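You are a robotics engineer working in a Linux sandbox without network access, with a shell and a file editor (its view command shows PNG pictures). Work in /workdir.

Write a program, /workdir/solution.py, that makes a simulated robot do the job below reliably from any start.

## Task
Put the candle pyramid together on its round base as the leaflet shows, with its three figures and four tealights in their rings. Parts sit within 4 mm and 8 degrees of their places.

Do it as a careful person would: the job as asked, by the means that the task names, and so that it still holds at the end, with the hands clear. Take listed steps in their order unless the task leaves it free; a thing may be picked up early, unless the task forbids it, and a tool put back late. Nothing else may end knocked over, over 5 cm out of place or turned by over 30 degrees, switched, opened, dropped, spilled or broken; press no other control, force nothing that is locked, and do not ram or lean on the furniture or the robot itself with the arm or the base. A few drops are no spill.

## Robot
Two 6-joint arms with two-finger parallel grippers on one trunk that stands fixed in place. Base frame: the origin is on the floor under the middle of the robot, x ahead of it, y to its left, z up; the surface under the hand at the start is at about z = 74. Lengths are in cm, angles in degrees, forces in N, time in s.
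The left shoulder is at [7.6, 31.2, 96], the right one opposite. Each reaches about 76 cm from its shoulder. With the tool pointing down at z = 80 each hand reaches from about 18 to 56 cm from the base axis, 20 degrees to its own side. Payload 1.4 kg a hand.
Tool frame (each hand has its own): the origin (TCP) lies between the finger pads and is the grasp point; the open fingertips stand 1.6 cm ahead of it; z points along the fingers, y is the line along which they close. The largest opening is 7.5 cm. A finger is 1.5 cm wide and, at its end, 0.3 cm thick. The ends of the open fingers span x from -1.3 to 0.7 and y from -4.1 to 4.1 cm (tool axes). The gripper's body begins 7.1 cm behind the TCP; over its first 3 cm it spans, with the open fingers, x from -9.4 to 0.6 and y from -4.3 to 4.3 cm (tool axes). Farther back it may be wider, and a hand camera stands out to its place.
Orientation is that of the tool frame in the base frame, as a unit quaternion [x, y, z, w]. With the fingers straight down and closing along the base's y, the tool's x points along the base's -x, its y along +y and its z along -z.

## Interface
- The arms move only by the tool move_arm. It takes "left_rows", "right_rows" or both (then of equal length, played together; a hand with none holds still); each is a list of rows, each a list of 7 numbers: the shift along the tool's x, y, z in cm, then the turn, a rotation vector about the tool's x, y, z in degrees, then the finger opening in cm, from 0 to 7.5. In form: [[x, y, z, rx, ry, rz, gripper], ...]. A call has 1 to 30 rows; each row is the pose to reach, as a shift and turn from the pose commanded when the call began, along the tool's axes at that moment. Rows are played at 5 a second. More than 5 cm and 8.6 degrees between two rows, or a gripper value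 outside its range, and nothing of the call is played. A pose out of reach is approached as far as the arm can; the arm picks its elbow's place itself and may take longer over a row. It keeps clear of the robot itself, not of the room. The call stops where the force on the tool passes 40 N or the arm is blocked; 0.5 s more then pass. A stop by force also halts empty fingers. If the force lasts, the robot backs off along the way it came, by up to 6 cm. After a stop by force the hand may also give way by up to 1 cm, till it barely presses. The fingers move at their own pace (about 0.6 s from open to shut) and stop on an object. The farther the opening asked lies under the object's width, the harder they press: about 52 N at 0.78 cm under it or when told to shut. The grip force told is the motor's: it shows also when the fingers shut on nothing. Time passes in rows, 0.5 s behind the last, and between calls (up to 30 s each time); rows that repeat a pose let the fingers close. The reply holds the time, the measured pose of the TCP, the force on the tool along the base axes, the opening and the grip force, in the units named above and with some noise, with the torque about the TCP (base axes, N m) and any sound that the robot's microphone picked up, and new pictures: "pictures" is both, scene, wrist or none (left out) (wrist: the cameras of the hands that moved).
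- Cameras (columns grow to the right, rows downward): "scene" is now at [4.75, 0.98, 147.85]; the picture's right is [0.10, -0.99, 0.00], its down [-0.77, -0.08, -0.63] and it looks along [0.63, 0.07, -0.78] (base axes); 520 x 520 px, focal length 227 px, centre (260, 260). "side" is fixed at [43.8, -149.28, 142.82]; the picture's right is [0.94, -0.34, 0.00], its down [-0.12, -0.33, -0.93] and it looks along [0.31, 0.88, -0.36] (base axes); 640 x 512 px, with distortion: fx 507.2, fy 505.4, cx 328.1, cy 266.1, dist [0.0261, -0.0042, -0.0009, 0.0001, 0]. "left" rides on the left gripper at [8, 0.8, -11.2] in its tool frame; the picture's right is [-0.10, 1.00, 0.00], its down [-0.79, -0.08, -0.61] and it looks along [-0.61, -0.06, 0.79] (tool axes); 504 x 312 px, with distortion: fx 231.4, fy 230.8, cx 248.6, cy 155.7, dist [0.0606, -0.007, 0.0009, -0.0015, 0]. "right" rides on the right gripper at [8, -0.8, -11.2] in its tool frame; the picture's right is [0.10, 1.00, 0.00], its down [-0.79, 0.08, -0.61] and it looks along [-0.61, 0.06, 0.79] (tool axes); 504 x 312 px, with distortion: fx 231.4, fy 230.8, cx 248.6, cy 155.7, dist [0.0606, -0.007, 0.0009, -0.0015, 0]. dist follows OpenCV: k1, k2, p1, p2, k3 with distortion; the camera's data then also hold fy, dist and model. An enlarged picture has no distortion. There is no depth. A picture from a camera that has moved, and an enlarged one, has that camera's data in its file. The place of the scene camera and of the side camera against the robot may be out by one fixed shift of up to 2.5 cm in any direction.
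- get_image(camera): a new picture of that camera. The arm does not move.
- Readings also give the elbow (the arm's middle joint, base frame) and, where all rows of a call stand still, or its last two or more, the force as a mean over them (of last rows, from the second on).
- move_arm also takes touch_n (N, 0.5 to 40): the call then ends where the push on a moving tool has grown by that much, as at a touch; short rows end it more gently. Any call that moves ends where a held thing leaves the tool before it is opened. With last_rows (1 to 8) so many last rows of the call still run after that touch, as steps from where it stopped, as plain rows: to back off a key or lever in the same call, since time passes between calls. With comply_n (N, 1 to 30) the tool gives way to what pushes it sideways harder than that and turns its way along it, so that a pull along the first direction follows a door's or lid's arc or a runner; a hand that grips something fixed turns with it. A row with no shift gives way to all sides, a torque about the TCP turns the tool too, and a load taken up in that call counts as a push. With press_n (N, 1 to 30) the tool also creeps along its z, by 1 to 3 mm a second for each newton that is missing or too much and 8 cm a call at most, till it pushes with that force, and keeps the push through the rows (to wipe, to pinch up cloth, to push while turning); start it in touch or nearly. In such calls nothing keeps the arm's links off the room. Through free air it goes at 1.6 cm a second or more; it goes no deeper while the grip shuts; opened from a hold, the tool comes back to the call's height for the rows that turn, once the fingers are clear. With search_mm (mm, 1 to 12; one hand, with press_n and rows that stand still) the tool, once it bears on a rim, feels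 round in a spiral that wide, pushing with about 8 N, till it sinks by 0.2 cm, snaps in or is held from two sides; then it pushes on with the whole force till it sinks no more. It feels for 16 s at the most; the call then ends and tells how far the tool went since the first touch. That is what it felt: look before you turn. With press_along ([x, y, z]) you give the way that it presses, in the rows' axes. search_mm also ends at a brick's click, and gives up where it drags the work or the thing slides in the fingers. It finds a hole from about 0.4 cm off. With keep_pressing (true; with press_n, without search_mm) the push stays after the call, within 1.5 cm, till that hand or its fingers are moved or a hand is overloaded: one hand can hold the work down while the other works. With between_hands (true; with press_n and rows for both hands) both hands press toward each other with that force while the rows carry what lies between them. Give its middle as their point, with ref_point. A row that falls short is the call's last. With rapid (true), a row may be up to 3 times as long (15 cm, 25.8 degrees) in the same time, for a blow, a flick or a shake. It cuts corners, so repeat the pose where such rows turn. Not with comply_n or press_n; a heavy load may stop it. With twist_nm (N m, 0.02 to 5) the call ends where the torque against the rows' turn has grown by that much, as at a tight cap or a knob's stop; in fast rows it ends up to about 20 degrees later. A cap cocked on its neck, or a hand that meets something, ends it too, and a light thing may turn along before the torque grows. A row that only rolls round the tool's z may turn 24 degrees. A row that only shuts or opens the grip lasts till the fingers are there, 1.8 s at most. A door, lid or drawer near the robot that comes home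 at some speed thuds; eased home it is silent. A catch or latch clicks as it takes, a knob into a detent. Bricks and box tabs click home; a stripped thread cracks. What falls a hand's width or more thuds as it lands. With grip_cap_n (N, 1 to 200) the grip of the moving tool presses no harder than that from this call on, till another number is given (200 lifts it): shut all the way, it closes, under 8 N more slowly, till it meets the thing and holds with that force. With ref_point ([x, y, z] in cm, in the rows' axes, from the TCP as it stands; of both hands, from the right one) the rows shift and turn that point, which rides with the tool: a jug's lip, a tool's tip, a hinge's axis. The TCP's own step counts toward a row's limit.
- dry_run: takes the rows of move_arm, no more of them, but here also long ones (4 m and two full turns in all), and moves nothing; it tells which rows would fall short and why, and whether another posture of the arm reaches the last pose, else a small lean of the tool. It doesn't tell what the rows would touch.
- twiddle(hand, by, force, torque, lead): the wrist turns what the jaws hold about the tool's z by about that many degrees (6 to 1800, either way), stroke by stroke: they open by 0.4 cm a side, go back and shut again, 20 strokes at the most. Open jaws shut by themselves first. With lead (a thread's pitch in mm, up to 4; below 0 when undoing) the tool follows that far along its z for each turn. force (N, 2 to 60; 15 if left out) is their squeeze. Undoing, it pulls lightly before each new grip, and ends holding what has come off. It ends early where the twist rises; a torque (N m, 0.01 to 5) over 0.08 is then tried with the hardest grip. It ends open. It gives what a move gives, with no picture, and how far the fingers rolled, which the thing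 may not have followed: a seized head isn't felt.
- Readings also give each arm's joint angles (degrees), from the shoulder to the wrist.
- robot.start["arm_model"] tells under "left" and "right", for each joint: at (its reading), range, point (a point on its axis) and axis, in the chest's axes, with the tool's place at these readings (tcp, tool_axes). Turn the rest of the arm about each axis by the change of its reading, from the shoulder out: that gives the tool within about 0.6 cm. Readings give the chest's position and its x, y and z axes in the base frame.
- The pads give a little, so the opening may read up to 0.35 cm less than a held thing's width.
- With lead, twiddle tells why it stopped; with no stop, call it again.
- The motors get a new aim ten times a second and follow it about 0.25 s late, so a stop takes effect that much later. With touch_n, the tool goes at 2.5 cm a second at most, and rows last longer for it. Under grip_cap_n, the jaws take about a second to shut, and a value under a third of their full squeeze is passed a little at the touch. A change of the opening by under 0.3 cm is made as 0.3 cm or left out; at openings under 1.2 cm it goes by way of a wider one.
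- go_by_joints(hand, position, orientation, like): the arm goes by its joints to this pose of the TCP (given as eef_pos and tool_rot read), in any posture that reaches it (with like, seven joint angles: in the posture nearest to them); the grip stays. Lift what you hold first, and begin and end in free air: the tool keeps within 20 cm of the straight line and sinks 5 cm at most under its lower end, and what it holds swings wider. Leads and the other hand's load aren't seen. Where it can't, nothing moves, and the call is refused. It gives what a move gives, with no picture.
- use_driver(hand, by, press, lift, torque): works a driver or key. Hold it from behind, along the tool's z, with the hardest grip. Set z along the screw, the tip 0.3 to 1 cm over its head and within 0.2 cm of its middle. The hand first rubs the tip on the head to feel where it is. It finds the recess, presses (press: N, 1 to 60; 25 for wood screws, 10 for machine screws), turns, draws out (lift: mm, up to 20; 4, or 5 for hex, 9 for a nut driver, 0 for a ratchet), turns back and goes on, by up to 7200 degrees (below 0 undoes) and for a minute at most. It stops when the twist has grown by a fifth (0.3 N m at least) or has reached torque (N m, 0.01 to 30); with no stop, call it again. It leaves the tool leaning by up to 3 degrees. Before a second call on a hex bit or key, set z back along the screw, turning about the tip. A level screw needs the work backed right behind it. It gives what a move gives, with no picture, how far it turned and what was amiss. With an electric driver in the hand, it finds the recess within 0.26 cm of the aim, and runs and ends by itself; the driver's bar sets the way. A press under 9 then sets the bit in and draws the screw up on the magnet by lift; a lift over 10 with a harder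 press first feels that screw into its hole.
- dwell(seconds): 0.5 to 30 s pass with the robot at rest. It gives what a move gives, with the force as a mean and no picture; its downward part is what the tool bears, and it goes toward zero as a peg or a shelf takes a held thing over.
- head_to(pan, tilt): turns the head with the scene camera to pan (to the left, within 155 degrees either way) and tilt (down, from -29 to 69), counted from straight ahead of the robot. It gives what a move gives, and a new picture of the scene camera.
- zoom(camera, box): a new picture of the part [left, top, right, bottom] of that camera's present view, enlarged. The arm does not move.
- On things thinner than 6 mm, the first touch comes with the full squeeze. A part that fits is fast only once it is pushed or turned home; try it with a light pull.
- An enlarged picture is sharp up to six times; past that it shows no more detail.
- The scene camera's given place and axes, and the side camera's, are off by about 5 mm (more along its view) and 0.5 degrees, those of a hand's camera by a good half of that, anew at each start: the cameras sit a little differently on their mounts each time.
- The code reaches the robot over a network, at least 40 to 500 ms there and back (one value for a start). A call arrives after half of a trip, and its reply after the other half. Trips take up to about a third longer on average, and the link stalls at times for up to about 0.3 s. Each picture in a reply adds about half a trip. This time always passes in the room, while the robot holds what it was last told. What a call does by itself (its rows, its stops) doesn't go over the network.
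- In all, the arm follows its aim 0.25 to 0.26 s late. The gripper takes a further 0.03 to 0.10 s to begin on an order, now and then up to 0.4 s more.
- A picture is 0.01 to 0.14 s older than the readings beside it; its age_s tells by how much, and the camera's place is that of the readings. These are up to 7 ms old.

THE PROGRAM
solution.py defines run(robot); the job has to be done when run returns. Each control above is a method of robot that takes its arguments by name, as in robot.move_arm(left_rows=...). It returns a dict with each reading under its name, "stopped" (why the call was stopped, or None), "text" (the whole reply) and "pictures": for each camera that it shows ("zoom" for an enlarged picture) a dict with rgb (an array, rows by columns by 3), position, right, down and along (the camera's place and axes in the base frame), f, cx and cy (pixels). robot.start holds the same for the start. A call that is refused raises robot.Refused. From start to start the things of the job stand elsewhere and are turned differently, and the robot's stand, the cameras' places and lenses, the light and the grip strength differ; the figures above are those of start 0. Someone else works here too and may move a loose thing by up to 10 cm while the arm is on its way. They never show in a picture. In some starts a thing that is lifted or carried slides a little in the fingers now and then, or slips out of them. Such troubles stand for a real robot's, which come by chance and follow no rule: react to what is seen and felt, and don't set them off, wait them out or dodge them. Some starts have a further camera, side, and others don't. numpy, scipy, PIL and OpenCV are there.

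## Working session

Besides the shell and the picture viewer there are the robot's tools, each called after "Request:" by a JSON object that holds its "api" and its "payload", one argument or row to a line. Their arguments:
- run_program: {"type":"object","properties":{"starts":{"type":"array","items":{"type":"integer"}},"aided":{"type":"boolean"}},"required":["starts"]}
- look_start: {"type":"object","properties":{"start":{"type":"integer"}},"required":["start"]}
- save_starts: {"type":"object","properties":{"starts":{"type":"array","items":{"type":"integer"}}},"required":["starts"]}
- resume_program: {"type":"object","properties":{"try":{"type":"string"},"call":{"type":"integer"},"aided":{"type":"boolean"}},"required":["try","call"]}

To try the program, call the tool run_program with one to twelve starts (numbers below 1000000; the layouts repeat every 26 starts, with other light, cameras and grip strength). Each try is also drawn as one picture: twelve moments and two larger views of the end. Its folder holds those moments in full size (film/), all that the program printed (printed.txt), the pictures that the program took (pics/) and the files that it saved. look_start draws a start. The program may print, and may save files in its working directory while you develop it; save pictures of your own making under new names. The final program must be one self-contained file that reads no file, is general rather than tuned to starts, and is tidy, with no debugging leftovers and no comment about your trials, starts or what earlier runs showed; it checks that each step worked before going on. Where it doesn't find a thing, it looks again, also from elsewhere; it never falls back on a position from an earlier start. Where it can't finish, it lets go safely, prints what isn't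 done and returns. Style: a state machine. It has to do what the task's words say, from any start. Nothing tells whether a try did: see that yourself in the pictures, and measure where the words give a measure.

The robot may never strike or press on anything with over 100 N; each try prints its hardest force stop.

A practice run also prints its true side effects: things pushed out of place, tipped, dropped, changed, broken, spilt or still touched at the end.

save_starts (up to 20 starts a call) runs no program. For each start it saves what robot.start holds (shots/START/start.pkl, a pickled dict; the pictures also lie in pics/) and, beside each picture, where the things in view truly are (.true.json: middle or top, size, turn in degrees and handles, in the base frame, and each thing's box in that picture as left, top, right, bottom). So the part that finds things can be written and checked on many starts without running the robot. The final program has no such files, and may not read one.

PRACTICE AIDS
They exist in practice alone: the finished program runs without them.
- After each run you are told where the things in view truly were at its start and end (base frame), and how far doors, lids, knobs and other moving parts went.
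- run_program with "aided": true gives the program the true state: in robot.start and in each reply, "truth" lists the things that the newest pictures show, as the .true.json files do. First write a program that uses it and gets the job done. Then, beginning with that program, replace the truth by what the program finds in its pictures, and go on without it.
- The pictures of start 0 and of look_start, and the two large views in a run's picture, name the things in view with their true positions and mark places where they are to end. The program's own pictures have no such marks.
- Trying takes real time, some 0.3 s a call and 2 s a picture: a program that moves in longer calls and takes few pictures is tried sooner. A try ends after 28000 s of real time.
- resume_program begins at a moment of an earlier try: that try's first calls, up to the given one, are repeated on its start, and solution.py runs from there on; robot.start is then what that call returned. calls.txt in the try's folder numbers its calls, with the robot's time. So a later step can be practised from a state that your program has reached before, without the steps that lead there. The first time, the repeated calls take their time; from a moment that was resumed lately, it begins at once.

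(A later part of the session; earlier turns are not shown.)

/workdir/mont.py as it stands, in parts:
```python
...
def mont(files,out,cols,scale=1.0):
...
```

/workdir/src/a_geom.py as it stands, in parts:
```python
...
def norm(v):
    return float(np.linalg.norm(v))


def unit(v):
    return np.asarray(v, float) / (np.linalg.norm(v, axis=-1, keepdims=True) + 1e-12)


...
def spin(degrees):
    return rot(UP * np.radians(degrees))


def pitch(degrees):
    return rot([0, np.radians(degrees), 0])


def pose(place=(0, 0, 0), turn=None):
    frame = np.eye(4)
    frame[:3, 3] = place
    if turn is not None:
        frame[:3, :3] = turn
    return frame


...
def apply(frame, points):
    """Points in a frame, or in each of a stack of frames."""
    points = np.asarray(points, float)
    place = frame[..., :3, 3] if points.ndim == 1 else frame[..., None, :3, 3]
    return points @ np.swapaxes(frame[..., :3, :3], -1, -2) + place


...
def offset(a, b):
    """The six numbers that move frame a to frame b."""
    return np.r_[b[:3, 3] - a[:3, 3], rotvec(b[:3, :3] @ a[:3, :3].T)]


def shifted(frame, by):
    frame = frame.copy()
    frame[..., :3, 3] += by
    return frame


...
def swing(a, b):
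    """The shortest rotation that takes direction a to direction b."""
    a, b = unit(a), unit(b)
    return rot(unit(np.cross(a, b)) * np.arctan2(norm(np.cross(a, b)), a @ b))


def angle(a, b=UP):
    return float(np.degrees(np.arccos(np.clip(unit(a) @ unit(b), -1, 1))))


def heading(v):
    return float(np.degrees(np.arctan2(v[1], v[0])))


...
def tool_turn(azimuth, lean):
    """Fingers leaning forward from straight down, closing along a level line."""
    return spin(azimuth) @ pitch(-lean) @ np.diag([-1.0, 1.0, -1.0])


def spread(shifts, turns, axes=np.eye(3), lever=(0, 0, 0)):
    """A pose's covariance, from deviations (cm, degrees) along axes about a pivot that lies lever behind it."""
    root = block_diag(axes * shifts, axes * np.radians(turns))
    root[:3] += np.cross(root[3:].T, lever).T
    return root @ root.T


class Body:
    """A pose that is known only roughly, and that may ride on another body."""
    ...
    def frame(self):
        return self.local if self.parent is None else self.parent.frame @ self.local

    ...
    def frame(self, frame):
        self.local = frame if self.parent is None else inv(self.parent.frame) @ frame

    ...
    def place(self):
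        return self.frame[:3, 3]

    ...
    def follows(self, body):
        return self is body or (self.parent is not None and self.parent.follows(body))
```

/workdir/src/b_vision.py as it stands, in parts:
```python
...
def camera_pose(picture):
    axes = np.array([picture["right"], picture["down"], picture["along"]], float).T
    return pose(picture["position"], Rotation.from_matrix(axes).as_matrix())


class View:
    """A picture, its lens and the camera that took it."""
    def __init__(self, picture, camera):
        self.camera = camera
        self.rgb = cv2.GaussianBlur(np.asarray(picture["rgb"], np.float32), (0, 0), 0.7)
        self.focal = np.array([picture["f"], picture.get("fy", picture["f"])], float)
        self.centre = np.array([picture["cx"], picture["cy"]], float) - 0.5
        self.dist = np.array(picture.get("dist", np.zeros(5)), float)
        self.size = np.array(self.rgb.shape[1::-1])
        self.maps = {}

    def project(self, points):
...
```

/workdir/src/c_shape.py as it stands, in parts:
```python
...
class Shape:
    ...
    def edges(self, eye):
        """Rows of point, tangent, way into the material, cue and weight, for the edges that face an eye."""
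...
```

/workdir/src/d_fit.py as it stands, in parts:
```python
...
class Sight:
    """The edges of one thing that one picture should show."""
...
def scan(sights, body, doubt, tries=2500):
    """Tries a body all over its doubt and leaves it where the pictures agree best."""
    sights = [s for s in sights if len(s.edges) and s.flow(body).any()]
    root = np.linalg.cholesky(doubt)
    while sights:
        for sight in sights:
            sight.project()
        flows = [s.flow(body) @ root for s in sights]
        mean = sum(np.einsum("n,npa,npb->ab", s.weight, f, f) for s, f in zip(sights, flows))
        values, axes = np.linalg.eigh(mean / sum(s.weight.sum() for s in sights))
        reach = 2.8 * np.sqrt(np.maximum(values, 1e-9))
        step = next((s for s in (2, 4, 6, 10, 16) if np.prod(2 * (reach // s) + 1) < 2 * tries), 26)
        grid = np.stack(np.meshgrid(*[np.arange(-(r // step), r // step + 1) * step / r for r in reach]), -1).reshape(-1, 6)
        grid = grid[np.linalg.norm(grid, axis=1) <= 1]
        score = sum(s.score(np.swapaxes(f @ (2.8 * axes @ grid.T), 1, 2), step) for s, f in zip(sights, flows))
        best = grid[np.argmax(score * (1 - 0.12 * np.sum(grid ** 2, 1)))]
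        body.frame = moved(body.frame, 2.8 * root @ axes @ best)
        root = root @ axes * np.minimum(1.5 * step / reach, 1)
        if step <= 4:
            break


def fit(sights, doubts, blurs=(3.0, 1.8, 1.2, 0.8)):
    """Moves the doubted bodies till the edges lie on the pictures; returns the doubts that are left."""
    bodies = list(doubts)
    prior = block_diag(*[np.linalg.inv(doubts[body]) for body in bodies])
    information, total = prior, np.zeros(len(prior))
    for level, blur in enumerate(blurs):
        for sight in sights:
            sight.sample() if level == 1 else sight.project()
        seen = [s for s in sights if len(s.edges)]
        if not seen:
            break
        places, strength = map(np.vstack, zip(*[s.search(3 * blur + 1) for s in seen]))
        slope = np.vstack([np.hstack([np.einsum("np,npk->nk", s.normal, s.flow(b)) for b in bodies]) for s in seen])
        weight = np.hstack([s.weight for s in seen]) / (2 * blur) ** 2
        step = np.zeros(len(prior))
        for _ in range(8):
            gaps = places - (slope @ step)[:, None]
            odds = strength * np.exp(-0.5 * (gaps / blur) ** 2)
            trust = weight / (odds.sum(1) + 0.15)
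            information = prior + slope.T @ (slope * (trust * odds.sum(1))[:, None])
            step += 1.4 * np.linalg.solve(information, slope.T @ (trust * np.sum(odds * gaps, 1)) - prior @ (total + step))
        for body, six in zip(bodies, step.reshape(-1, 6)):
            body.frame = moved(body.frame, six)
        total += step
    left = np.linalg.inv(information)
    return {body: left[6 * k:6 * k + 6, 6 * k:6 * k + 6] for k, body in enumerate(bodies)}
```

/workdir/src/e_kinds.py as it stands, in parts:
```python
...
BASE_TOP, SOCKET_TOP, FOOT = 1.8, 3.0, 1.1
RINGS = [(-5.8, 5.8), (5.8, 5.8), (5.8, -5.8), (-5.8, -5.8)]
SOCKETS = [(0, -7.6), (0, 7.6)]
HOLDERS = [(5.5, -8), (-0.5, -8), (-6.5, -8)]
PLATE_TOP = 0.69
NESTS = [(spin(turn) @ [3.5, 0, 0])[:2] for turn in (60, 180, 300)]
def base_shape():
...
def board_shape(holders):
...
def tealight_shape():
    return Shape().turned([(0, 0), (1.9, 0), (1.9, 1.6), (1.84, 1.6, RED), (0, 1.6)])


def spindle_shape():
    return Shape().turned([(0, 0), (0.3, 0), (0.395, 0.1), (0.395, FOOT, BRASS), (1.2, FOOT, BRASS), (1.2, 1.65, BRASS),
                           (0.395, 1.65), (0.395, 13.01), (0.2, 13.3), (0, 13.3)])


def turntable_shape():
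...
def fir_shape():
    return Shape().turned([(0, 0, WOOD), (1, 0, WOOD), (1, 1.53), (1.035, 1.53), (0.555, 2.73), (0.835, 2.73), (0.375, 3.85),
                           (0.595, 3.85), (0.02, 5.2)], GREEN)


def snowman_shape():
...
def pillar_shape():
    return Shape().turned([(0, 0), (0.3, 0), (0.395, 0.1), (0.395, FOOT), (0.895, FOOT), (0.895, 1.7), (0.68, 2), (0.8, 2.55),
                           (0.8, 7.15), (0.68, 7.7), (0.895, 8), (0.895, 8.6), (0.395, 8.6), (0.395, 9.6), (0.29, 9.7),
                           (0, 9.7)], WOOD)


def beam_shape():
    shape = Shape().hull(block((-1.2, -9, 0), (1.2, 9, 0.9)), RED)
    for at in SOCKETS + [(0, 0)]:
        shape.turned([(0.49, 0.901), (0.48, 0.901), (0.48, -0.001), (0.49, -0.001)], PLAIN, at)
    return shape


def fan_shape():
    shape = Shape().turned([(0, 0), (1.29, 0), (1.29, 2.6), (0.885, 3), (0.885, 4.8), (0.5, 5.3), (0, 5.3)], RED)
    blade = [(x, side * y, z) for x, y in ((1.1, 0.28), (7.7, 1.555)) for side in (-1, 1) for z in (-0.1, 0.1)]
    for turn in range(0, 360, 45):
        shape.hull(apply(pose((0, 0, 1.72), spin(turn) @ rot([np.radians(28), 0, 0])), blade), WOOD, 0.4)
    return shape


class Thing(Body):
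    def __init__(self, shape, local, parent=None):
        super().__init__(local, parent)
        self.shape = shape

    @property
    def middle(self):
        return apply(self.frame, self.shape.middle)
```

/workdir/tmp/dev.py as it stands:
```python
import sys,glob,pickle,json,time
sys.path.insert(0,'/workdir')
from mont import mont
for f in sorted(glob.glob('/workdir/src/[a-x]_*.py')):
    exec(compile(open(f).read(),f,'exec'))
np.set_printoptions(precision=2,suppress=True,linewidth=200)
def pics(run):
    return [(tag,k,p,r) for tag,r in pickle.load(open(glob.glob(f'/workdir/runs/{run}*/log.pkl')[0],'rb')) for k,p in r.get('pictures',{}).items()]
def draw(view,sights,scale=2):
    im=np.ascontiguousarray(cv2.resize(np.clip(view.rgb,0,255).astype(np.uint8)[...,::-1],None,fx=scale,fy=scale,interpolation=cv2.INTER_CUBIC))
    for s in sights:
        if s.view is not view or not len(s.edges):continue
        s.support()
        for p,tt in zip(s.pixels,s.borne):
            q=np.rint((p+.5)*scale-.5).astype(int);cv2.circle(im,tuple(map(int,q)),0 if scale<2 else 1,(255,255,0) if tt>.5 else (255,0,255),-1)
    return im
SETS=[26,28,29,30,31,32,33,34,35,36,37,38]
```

View /workdir/tmp/a.png

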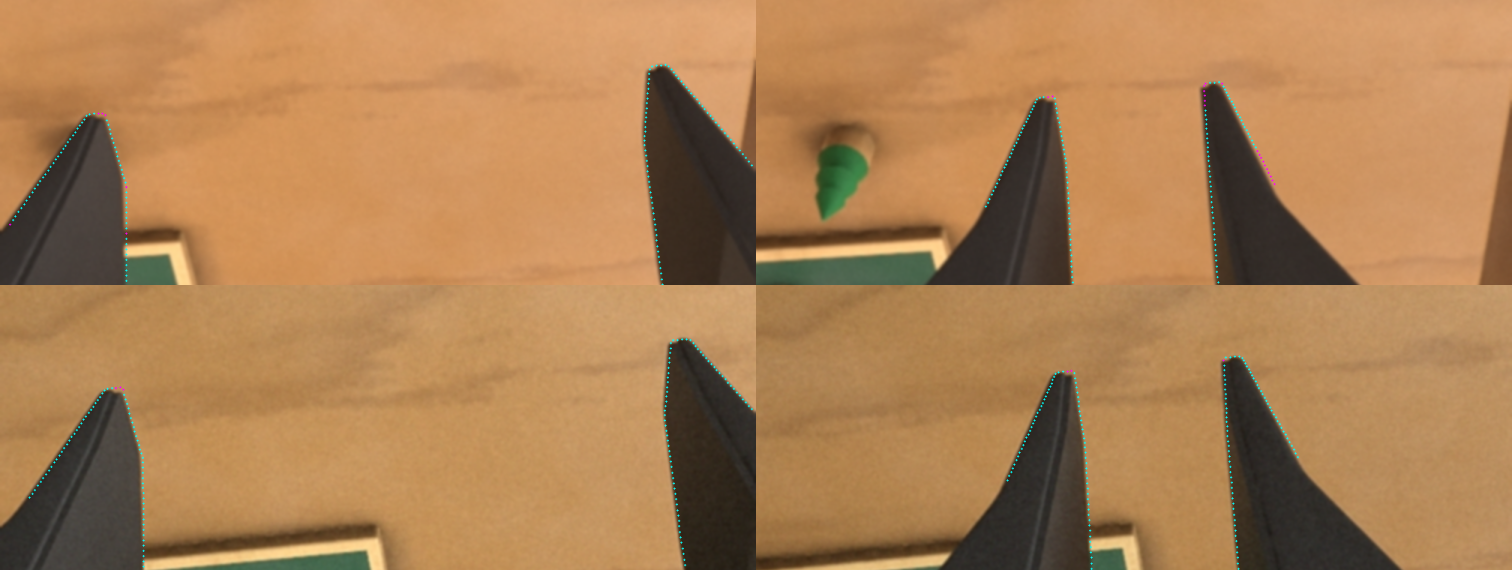

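```bash
cd /workdir && python3 - <<'E'
import re
s=open('src/d_fit.py').read()
s=s.replace('''def fit(sights, doubts, blurs=(3.0, 1.8, 1.2, 0.8)):
    """Moves the doubted bodies till the edges lie on the pictures; returns the doubts that are left."""
    bodies = list(doubts)
    prior = block_diag(*[np.linalg.inv(doubts[body]) for body in bodies])
    information, total = prior, np.zeros(len(prior))
''','''def fit(sights, doubts, blurs=(3.0, 1.8, 1.2, 0.8)):
    """Moves the doubted bodies till the edges lie on the pictures; returns the doubts that are left."""
    bodies = list(doubts)
    before = [Body(body.local, body.parent) for body in bodies]
    for body in bodies:
        moving = [s for s in sights if not any(s.thing.follows(b) for b in bodies if b is not body and b.follows(body))]
        scan(moving, body, doubts[body])
    prior = block_diag(*[np.linalg.inv(doubts[body]) for body in bodies])
    information, total = prior, np.hstack([offset(was.frame, body.frame) for was, body in zip(before, bodies)])
''')
s=s.replace('''        moving = [s for s in sights if not any(s.thing.follows(b) for b in bodies if b is not body and b.follows(body))]
        scan(moving, body, doubts[body])
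''','''        scan(sights, body, doubts[body])
''')
s=s.replace('''        reach = 2.8 * np.sqrt(np.maximum(values, 1e-9))
''','''        reach = 2.8 * np.sqrt(np.maximum(values, 1e-9))
        if reach.max() < 4:
            break
''')
open('src/d_fit.py','w').write(s)
s=open('src/e_kinds.py').read()
s=s[:s.index('class Thing(Body)')]+'''def grips(leans, width, tip, best=30):
    """Holds on a round part, as tool pose, width and cost; tip gives the fingertips' way ahead and height."""
    holds = []
    for lean in leans:
        turn = tool_turn(0, lean)
        ahead, height = tip(np.sin(np.radians(lean)), np.cos(np.radians(lean)))
        holds.append((pose(np.array([ahead, 0, height]) - 1.6 * turn[:, 2], turn), width, ((lean - best) / 25) ** 2))
    return holds


def low_grips(leans, width, floor, best=30):
    """Holds whose fingertips end just above a height."""
    return grips(leans, width, lambda sin, cos: (0.2 + 0.3 * sin, floor + 0.6 * abs(sin)), best)


def shaft_grips(heights, width):
    return [hold for height in heights
            for hold in grips((25, 35, 45, 55, 68, 80), width, lambda sin, cos: (1.3 * sin, height - 1.3 * cos), 33)]


def beam_grips():
    """Holds across the beam from its left end, flat or, where the reach is short, rolled onto two edges."""
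    holds = []
    for along in (3.0, 6.2):
        for lean in (10, 22):
            for roll in (0, 12, 19, 24):
                turn = pitch(-roll) @ tool_turn(-90, lean)
                depth = 0.3 + 1.3 * np.sin(np.radians(roll))
                tool = pose(np.array([0, along, 0.45]) - (1.6 - depth) * turn[:, 2], turn)
                holds.append((tool, 2.4 * turn[0, 1] + 0.9 * turn[2, 1], (roll / 15) ** 2))
    return holds


class Kind:
    """A sort of part. fold is how often it repeats in a turn, 0 if it is round; lies is its tilt when it lies."""

    def __init__(self, name, shape, holds, fold=0, squeeze=35, lies=None):
        self.name, self.shape, self.holds, self.fold, self.squeeze, self.lies = name, shape, holds, fold, squeeze, lies

    def turns(self, lying):
        """The ways in which such a part may rest on a flat top."""
        if lying:
            return [spin(turn) @ pitch(self.lies) for turn in range(0, 360, 20)] if self.lies else []
        return [spin(turn) for turn in np.arange(0, 360 / self.fold, 15)] if self.fold else [np.eye(3)]


TEALIGHT = Kind("tealight", tealight_shape(), low_grips((10, 20, 30, 38, 45), 3.8, 0.8, 25), squeeze=18, lies=90)
SPINDLE = Kind("spindle", spindle_shape(), shaft_grips((8.5,), 0.8), lies=94)
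TURNTABLE = Kind("turntable", turntable_shape(), low_grips((40, 45, 50), 1.78, 1.4, 42), fold=3)
FIR = Kind("fir", fir_shape(), low_grips((25, 32, 39, 45, 50, 62, 70), 2.0, 0.7, 40), lies=101)
SNOWMAN = Kind("snowman", snowman_shape(), FIR.holds, lies=96)
PILLAR = Kind("pillar", pillar_shape(), shaft_grips((5.2, 6.4), 1.6), lies=90)
BEAM = Kind("cross beam", beam_shape(), beam_grips(), fold=2)
FAN = Kind("fan wheel", fan_shape(), low_grips((20, 30, 38, 45, 52), 1.77, 3.1), fold=8)

STEADY = spread((0.15, 0.15, 0.01), (0.02, 0.02, 0.4))
STANDING = spread((0.3, 0.3, 0.02), (0.2, 0.2, 3))
SOCKETED = spread((0.05, 0.05, 0.02), (1, 1, 3))
LOOSE = spread((0.3, 0.3, 0.3), (6, 6, 6))


class Thing(Body):
    def __init__(self, shape, local=np.eye(4), parent=None):
        super().__init__(local, parent)
        self.shape, self.doubt = shape, STEADY

    @property
    def middle(self):
        return apply(self.frame, self.shape.middle)

    @property
    def axis(self):
        return self.frame[:3, 2]

    def distance(self, points, within=3.0):
        """How far points lie from the thing, up to a limit."""
        gaps = np.full(points.shape[:-1], within, np.float32)
        near = np.sum((points - self.middle.astype(points.dtype)) ** 2, -1) < (self.shape.radius + within) ** 2
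        near &= points[..., 2] < apply(self.frame, self.shape.skin)[:, 2].max() + within
        gaps[near] = np.minimum(self.shape.distance(apply(inv(self.frame), points[near]).astype(np.float32)), within)
        return gaps


class Part(Thing):
    def __init__(self, kind):
        super().__init__(kind.shape)
        self.kind, self.found, self.seat = kind, False, None

    def put(self, frame, parent, doubt, seat=None):
        self.parent, self.doubt, self.seat, self.found = parent, doubt, seat, True
        self.frame = frame


class Seat(Body):
    """A part's place in the pyramid; at each of its gates, by height, the part has to be lined up to go on."""

    def __init__(self, kind, carrier, place, gates, play=0.1):
        super().__init__(pose(place), carrier)
        self.kind, self.gates, self.play = kind, gates, play

    def miss(self, part):
        """How far a part is from sitting here, in cm and degrees."""
        return norm(part.place - self.place), angle(part.axis, self.frame[:3, 2])
'''
open('src/e_kinds.py','w').write(s)
E
cat > src/f_world.py <<'E'


# ---------------------------------------------------------------- the table and what is on it

class Trouble(Exception):
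    """Something is not as expected."""


class World:
    """The things on the table, in a frame that the head camera lays down."""

    def __init__(self):
        self.base, self.boards = Thing(base_shape()), [Thing(board_shape(holders)) for holders in (True, False)]
        self.grounds = [self.base] + self.boards
        self.parts = [Part(kind) for kind in (SPINDLE, TURNTABLE, PILLAR, PILLAR, BEAM, FAN, *[TEALIGHT] * 4, SNOWMAN, FIR, FIR)]
        self.spindle, self.turntable = self.parts[:2]
        self.head = Body(np.eye(4))
        self.known = False
        self.seats = [
            *[Seat(TEALIGHT, self.base, (*at, BASE_TOP), [0.6], 0.07) for at in (RINGS[1], RINGS[2], RINGS[0], RINGS[3])],
            Seat(SPINDLE, self.base, (0, 0, SOCKET_TOP - FOOT), [FOOT]),
            Seat(TURNTABLE, self.spindle, (0, 0, 1.65), [11.65]),
            *[Seat(kind, self.turntable, (*NESTS[k], PLATE_TOP), [0.47], 0.045) for kind, k in ((FIR, 2), (FIR, 0), (SNOWMAN, 1))],
            *[Seat(PILLAR, self.base, (*at, SOCKET_TOP - FOOT), [FOOT]) for at in SOCKETS],
            Seat(BEAM, self.base, (0, 0, 10.5), [4.7, 1.1], 0.08),
            Seat(FAN, self.spindle, (0, 0, 11.3), [2.0])]

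    def things(self, *but):
        return [thing for thing in self.grounds + [p for p in self.parts if p.found] if thing not in but]

    def sitter(self, seat):
        return next((part for part in self.parts if part.found and part.seat is seat), None)

    def open_seats(self):
        return [seat for seat in self.seats if not self.sitter(seat)]

    def floor(self, points):
        """The height of the flat top under points."""
        height = np.full(len(points), TABLE)
        for board in self.boards:
            height[np.all(np.abs(apply(inv(board.frame), points)[:, :2]) < (14.25, 10.5), 1)] = TABLE + 1
        height[np.linalg.norm(points[:, :2] - self.base.place[:2], axis=1) < 10.8] = TABLE + BASE_TOP
        return height

    def rest(self, part, eye):
        """Slides a part along the line of sight till it rests on what is under it."""
        skin, ray = apply(part.frame, part.shape.skin), unit(part.middle - eye)
        for slide in np.arange(-2.5, 2.5, 0.03) / max(-ray[2], 0.6):
            points = skin + slide * ray
            if np.any(points[:, 2] <= self.floor(points)):
                part.frame = shifted(part.frame, slide * ray)
                return

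    def on_level(self, part):
        """Whether an upright part has the same flat top all round its foot."""
        foot = part.shape.skin[part.shape.skin[:, 2] < 0.01]
        return np.ptp(self.floor(apply(part.frame, foot + 0.3 * unit(foot)))) == 0

    # ------------------------------------------------------------ finding things with the head camera

    def survey(self, picture, hands):
        """Finds all that a picture of the whole table shows; hands are things that may be in the way."""
        view = View(picture, Body(camera_pose(picture), self.head))
        self.find_grounds(view)
        waiting = []
        for part in self.parts:
            if not any(part.follows(hand.parent) for hand in hands) and not (part.found and self.confirm(view, part, hands)):
                part.found = False
                waiting.append(part)
        for finder in (self.find_at_home, self.find_standing, self.find_lying):
            for part in waiting:
                if not part.found:
                    finder(view, part, hands)

    def find_grounds(self, view):
        flat = spread((0.5, 0.5, 0.01), (0.02, 0.02, 2))
        if self.known:
            fit([Sight(view, board, self.things()) for board in self.boards], {view.camera: spread((0.1,) * 3, (0.1,) * 3)})
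        for thing, sides in zip(self.grounds, ((-16, 26), (10, 52), (-42, 0))):
            if not self.known or self.match(view, thing, flat, self.things()) < 0.55:
                others = self.things() if self.known else []
                turns = range(-90, 90, 12) if thing is self.base else range(-12, 13, 6)
                tries = self.sweep(view, thing, [spin(turn) for turn in turns], sides, TABLE)
                if self.best_of(view, thing, [(frame, None, flat) for frame in tries[:4]], others) < 0.4:
                    raise Trouble("the base and its two boards are not all in view")
        if not self.known:
            free = spread((0.01, 0.01, 1.5), (0.5, 0.5, 0.01))
            for _ in range(2):
                fit([Sight(view, thing) for thing in self.grounds], {view.camera: free, **dict.fromkeys(self.grounds, 4 * flat)},
                    (5, 3, 1.8, 1.2, 0.8), scanned=False)
            self.head.frame = view.camera.frame @ inv(view.read)
            view.camera.local, self.known = view.read, True
        if abs(heading(self.base.frame[:3, 0])) > 90:
            self.base.frame = self.base.frame @ pose(turn=spin(180))

    def match(self, view, thing, doubt, others):
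        """Fits one thing to a picture, and tells how well it fits."""
        sight = Sight(view, thing, others, 300)
        fit([sight], {thing: doubt})
        self.share = sight.share
        return sight.support()

    def best_of(self, view, thing, guesses, others):
        """Leaves a thing at the guess (frame, parent, doubt) that fits best."""
        best = 0.0, thing.local, thing.parent, thing.doubt
        for frame, thing.parent, doubt in guesses:
            thing.frame = frame
            support = self.match(view, thing, doubt, others) * min(1, self.share / 0.25)
            if support > best[0]:
                best = support, thing.local, thing.parent, doubt
        _, thing.local, thing.parent, doubt = best
        if isinstance(thing, Part):
            thing.doubt = doubt
        return best[0]

    def sweep(self, view, thing, turns, sides, height):
        """The frames, best first, at which the outline of a thing shows on the table."""
        cell = np.pad(np.mgrid[-7:7:0.35, -7:7:0.35].reshape(2, -1).T, ((0, 0), (0, 1)))
        probe, found = Thing(thing.shape), []
        for turn in turns:
            lowest = (thing.shape.skin @ turn[2]).min()
            for x in (33, 47, 61):
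                for y in np.arange(sides[0] + 7, sides[1] + 7, 14):
                    probe.frame = pose(np.append((x, y) - (turn @ thing.shape.middle)[:2], height - lowest), turn)
                    sight = Sight(view, probe, most=150)
                    if sight.share < 0.2:
                        continue
                    shifts = view.project(probe.middle + cell) - view.project(probe.middle)
                    score = sight.score(shifts[None], 4) / (sight.weight.sum() + 3)
                    for _ in range(3):
                        best = np.argmax(score)
                        found.append((score[best], shifted(probe.frame, cell[best])))
                        score[np.linalg.norm(cell - cell[best], axis=1) < 2] = 0
        return [frame for _, frame in sorted(found, key=lambda item: -item[0])]

    def confirm(self, view, part, hands):
        """Whether a part is still where it was; one that is hidden is taken to be."""
        was = part.local
        others = self.things() + hands
        if Sight(view, part, others).share < 0.12:
            return True
        seen = self.match(view, part, part.doubt, others) > SEEN - 0.1
        part.local = was
        return seen

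    def find_at_home(self, view, part, hands):
        """Looks for a part at its seats, and where its board holds it."""
        others = self.things() + hands
        for seat in self.open_seats():
            if seat.kind is part.kind and (seat.parent is self.base or (seat.parent.found and seat.parent.seat)):
                guesses = [(seat.frame @ pose(turn=turn), seat.parent, SOCKETED) for turn in part.kind.turns(False)]
                if self.best_of(view, part, guesses[:1] if part.kind is BEAM else guesses, others) > SEEN:
                    part.found, part.seat = True, seat
                    return
        board = self.boards[0]
        homes = {SPINDLE: [(*HOLDERS[0], 1.1)], PILLAR: [(*at, 1.1) for at in HOLDERS[1:]], BEAM: [(11.8, 0, 1.8)]}
        guesses = [(board.frame @ pose(at), board, STANDING if part.kind is BEAM else SOCKETED) for at in homes.get(part.kind, ())]
        part.seat = None
        part.found = self.best_of(view, part, [guess for guess in guesses if self.vacant(part, guess[0])], others) > SEEN

    def vacant(self, part, frame):
        middle = apply(frame, part.shape.middle)
        return all(other.distance(middle[None])[0] > 0.2 for other in self.things(part, *self.grounds))

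    def candidates(self, view, part, lying, count):
        """The likeliest frames for a part, each resting on the top under it."""
        probe, frames = Thing(part.shape), []
        sides = (self.boards[1].place[1] - 26, self.boards[0].place[1] + 26)
        for probe.frame in self.sweep(view, part, part.kind.turns(lying), sides, TABLE + 0.6)[:8 * count]:
            self.rest(probe, view.camera.place)
            if self.vacant(part, probe.frame) and all(norm(offset(f, probe.frame) * (1, 1, 0, 2, 2, 2)) > 0.8 for f in frames):
                frames.append(probe.frame)
        return frames[:count]

    def find_standing(self, view, part, hands):
        probe, guesses = Thing(part.shape), []
        for probe.frame in self.candidates(view, part, False, 5):
            guesses.append((probe.frame, None, STANDING))
            if not self.on_level(probe):
                guesses.append((probe.frame, None, spread((0.3, 0.3, 0.1), (12, 12, 3))))
        self.adopt(view, part, guesses, hands)

    def find_lying(self, view, part, hands):
        doubt = spread((0.3, 0.3, 0.1), (4, 4, 10))
        self.adopt(view, part, [(frame, None, doubt) for frame in self.candidates(view, part, True, 8)], hands)

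    def adopt(self, view, part, guesses, hands):
        if self.best_of(view, part, guesses, self.things() + hands) > SEEN:
            if angle(part.axis) < 7:
                part.frame = pose(part.place, swing(part.axis, UP) @ part.frame[:3, :3])
            self.rest(part, view.camera.place)
            part.put(part.frame, None, STANDING if angle(part.axis) < 1 and self.on_level(part) else LOOSE)


SEEN = 0.55
E
python3 - <<'E'
s=open('/workdir/src/d_fit.py').read()
s=s.replace("blurs=(3.0, 1.8, 1.2, 0.8)):","blurs=(3.0, 1.8, 1.2, 0.8), scanned=True):").replace("    for body in bodies:\n        scan(","    for body in bodies if scanned else ():\n        scan(")
open('/workdir/src/d_fit.py','w').write(s)
s=open('/workdir/src/b_vision.py').read()
s=s.replace("        self.camera = camera\n","        self.camera, self.read = camera, camera_pose(picture)\n")
open('/workdir/src/b_vision.py','w').write(s)
E
cat > tmp/sv.py <<'E'
exec(open('/workdir/tmp/dev.py').read())
NAMES={'tealight':'tealight','spindle':'spindle','turntable':'turntable','fir':'fir','snowman':'snowman','pillar':'pyramid pillar','cross beam':'beam','fan wheel':'wooden fan'}
def stitch(P):
    t=[p for tag,k,p,r in P if tag=='tile']
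    a=[p['rgb'].astype(np.float32) for p in t]
    a[0]*=np.median(a[1][:,:3])/np.median(a[0][:,-3:]);a[2]*=np.median(a[1][:,-3:])/np.median(a[2][:,:3])
    return {**t[0],'rgb':np.hstack(a)}
def world(s):
    P=pics(f'008_start{s}');pic=stitch(P);w=World();w.survey(pic,[]);return w,pic,P
if __name__=='__main__':
  ims=[]
  for s in map(int,sys.argv[1:]) if sys.argv[1:] else SETS:
    t0=time.time()
    w,pic,P=world(s)
    truth=[r for tag,k,p,r in P if tag=='head'][0]['truth']
    v=View(pic,Body(camera_pose(pic),w.head))
    d=w.base.middle-[t for t in truth if 'base' in t['name']][0]['centre']
    out=f"{s} t={time.time()-t0:.0f} head {offset(v.read,v.camera.frame)[2]:.2f} d={d[:2]} "+' '.join(f'{Sight(v,g,w.things()).support():.2f}' for g in w.grounds)+' |'
    for p in w.parts:
        if not p.found: out+=f' {p.kind.name[:4]} LOST';continue
        c=[t for t in truth if NAMES[p.kind.name] in t['name']];t=min(c,key=lambda t:norm(p.middle-d-t['centre']))
        out+=f" {p.kind.name[:4]} {Sight(v,p,w.things()).support():.2f}/{norm(p.middle-d-t['centre']):.1f}"+(f"(t{angle(p.axis):.0f}/{t['tilt']})" if t['tilt'] or angle(p.axis)>2 else '')
    print(out,flush=True)
    ims.append(draw(v,[Sight(v,g,w.things()) for g in w.things()],1)[60:500,280:1300])
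  mont(ims[:4],'/workdir/tmp/a.png',1 if len(ims)<3 else 2,1 if len(ims)<3 else .8)
E
time python3 tmp/sv.py 26 28
```

```text
26 t=15 head 0.12 d=[ 0.36 -1.47] 0.86 0.97 0.97 | spin 0.91/0.1 turn 0.84/0.1 pill 0.90/0.1 pill 0.90/0.1 cros 0.97/0.1 fan  0.92/0.1 teal 0.97/0.0 teal 0.93/0.1 teal 0.88/0.2 teal 0.84/0.1 snow 0.76/0.2 fir 0.80/0.7 fir 0.80/0.7
28 t=11 head 0.24 d=[-2.18 -0.21] 0.92 0.97 0.96 | spin 0.90/0.1 turn 0.84/0.1 pill 0.91/0.1 pill 0.89/0.1 cros 0.97/0.1 fan  0.91/0.1 teal 0.97/0.2 teal 0.97/0.2 teal 0.93/0.1(t17/19) teal 0.91/0.1 snow 0.74/0.1 fir 0.85/0.7 fir 0.80/0.7
real	0m27.653s
user	0m26.964s
sys	0m0.788s
```

```bash
cd /workdir && sed -i 's/(0.595, 3.85), (0.02, 5.2)\], GREEN)/(0.595, 3.85), (0.02, 5.2), (0, 5.2)], GREEN)/' src/e_kinds.py && (OMP_NUM_THREADS=1 python3 tmp/sv.py 29 30 31 32 33 > tmp/o1 & OMP_NUM_THREADS=1 python3 tmp/sv.py 34 35 36 37 38 > tmp/o2; wait; cat tmp/o1 tmp/o2)
```

```text
29 t=17 head 0.30 d=[0.4  1.95] 0.89 0.95 0.96 | spin 0.90/0.1 turn 0.83/0.1 pill 0.90/0.1 pill 0.87/0.1 cros 0.97/0.1 fan  0.90/0.1 teal 0.97/0.1 teal 0.91/0.1 teal 0.87/0.1 teal 0.86/0.1 snow 0.74/0.1 fir 0.79/1.1 fir 0.81/0.1
30 t=18 head 1.62 d=[-0.69 -2.36] 0.90 0.95 0.97 | spin 0.86/0.2 turn 0.83/0.2 pill 0.87/0.1 pill 0.88/0.2 cros 0.98/0.2 fan  0.89/0.2 teal 0.94/0.3 teal 0.93/0.3 teal 0.93/0.3(t22/24) teal 0.84/0.2 snow 0.73/0.1 fir 0.81/0.1 fir 0.74/0.2
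31 t=18 head -0.35 d=[1.33 0.89] 0.90 0.96 0.97 | spin 0.88/0.1 turn 0.87/0.1 pill 0.91/0.1 pill 0.89/0.1 cros 0.97/0.1 fan  0.92/0.1(t0/1) teal 0.97/0.1(t24/21) teal 0.96/0.2 teal 0.95/0.2 teal 0.91/0.1 snow 0.75/0.1 fir 0.82/0.1 fir 0.78/0.1
32 t=17 head -0.00 d=[ 0.78 -1.58] 0.90 0.95 0.96 | spin 0.91/0.1 turn 0.79/0.2 pill 0.88/0.1 pill 0.87/0.1 cros 0.96/0.1 fan  0.90/0.2 teal 0.92/0.1 teal 0.91/0.3(t20/17) teal 0.91/0.1 teal 0.88/0.1 snow 0.65/0.2 fir 0.80/0.3 fir 0.80/0.2
33 t=19 head -0.47 d=[1.64 2.09] 0.90 0.96 0.96 | spin 0.91/0.2 turn 0.81/0.4 pill 0.91/0.2 pill 0.87/0.2 cros 0.97/0.4 fan  0.92/0.4 teal 0.96/0.3 teal 0.95/0.4 teal 0.93/0.3 teal 0.91/0.4 snow 0.69/0.4 fir 0.88/0.4 fir 0.79/0.2
34 t=17 head 0.56 d=[-1.49 -0.31] 0.88 0.96 0.98 | spin 0.92/0.1 turn 0.85/0.2 pill 0.88/0.1 pill 0.87/0.1 cros 0.97/0.1 fan  0.91/0.1 teal 0.96/0.1 teal 0.96/0.1 teal 0.92/0.2(t23/27) teal 0.92/0.1 snow 0.81/0.1 fir 0.81/0.1 fir 0.82/0.1
35 t=18 head 0.48 d=[1.93 1.64] 0.90 0.96 0.96 | spin 0.90/0.2 turn 0.84/0.3 pill 0.89/0.2 pill 0.87/0.2 cros 0.97/0.3 fan  0.91/0.3 teal 0.96/0.4 teal 0.96/0.4 teal 0.91/0.3 teal 0.89/0.5 snow 0.73/0.2 fir 0.84/0.4 fir 0.80/0.2
36 t=19 head -0.06 d=[-0.45  2.35] 0.88 0.96 0.97 | spin 0.90/0.1 turn 0.82/0.2 pill 0.88/0.1 pill 0.88/0.1 cros 0.96/0.2 fan  0.92/0.2 teal 0.96/0.2 teal 0.95/0.3 teal 0.95/1.1 teal 0.92/0.2 snow 0.82/0.2 fir 0.83/0.2 fir 0.80/0.3
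37 t=17 head 0.37 d=[-0.31  2.51] 0.89 0.97 0.95 | spin 0.91/0.1 turn 0.79/0.1 pill 0.89/0.1 pill 0.90/0.1 cros 0.97/0.1 fan  0.91/0.1 teal 0.96/0.1 teal 0.90/0.1 teal 0.88/0.1 teal 0.88/0.2 snow 0.68/0.1 fir 0.80/0.1 fir 0.81/0.1
38 t=24 head 1.06 d=[ 1.64 -2.49] 0.88 0.96 0.97 | spin 0.92/0.3 turn 0.83/0.3 pill 0.91/0.2 pill 0.87/0.2 cros 0.96/0.3 fan  0.93/0.3 teal 0.96/0.1 teal 0.93/0.2 teal 0.92/0.2 teal 0.92/1.5 snow 0.71/0.3 fir 0.71/0.3 fir 0.83/2.3(t106/0)
```

```bash
cd /workdir && python3 - <<'E'
s=open('src/f_world.py').read()
s=s.replace('''        skin, ray = apply(part.frame, part.shape.skin), unit(part.middle - eye)
''','''        upright = angle(part.axis) < 1
        skin, ray = apply(part.frame, np.zeros((1, 3)) if upright else part.shape.skin), unit(part.middle - eye)
''')
open('src/f_world.py','w').write(s)
E
cat > tmp/t8.py <<'E'
__name__='x'
exec(open('/workdir/tmp/sv.py').read())
w,pic,P=world(38)
v=View(pic,Body(camera_pose(pic),w.head))
p=w.parts[-1];print(p.frame,p.middle,w.boards[0].frame)
print([t for t in [r for tag,k,p,r in P if tag=='head'][0]['truth'] if 'fir' in t['name']])
im=draw(v,[Sight(v,g,w.things()) for g in w.things()],3)
u=(v.project(p.middle)*3).astype(int)
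cv2.imwrite('/workdir/tmp/a.png',im[u[1]-500:u[1]+150,u[0]-200:u[0]+900])
E
python3 tmp/t8.py
```

```text
[[-0.26 -0.33  0.91 51.03]
 [-0.09  0.94  0.32 15.64]
 [-0.96  0.   -0.28 76.61]
 [ 0.    0.    0.    1.  ]] [53.38 16.48 75.9 ] [[ 1.    0.01 -0.   56.41]
 [-0.01  1.    0.   19.44]
 [ 0.   -0.    1.   74.  ]
 [ 0.    0.    0.    1.  ]]
[{'name': 'turned fir figure', 'centre': [44.5, 38.1, 74.8], 'size': [2.1, 2.1, 5.2], 'yaw': 164.0, 'tilt': 101, 'foot_top_z': [72.9, 76.7]}, {'name': 'turned fir figure', 'centre': [50.2, 18.5, 77.6], 'size': [2.1, 2.1, 5.2], 'yaw': 78.0, 'tilt': 0, 'foot_top_z': [75.0, 80.2]}]
```

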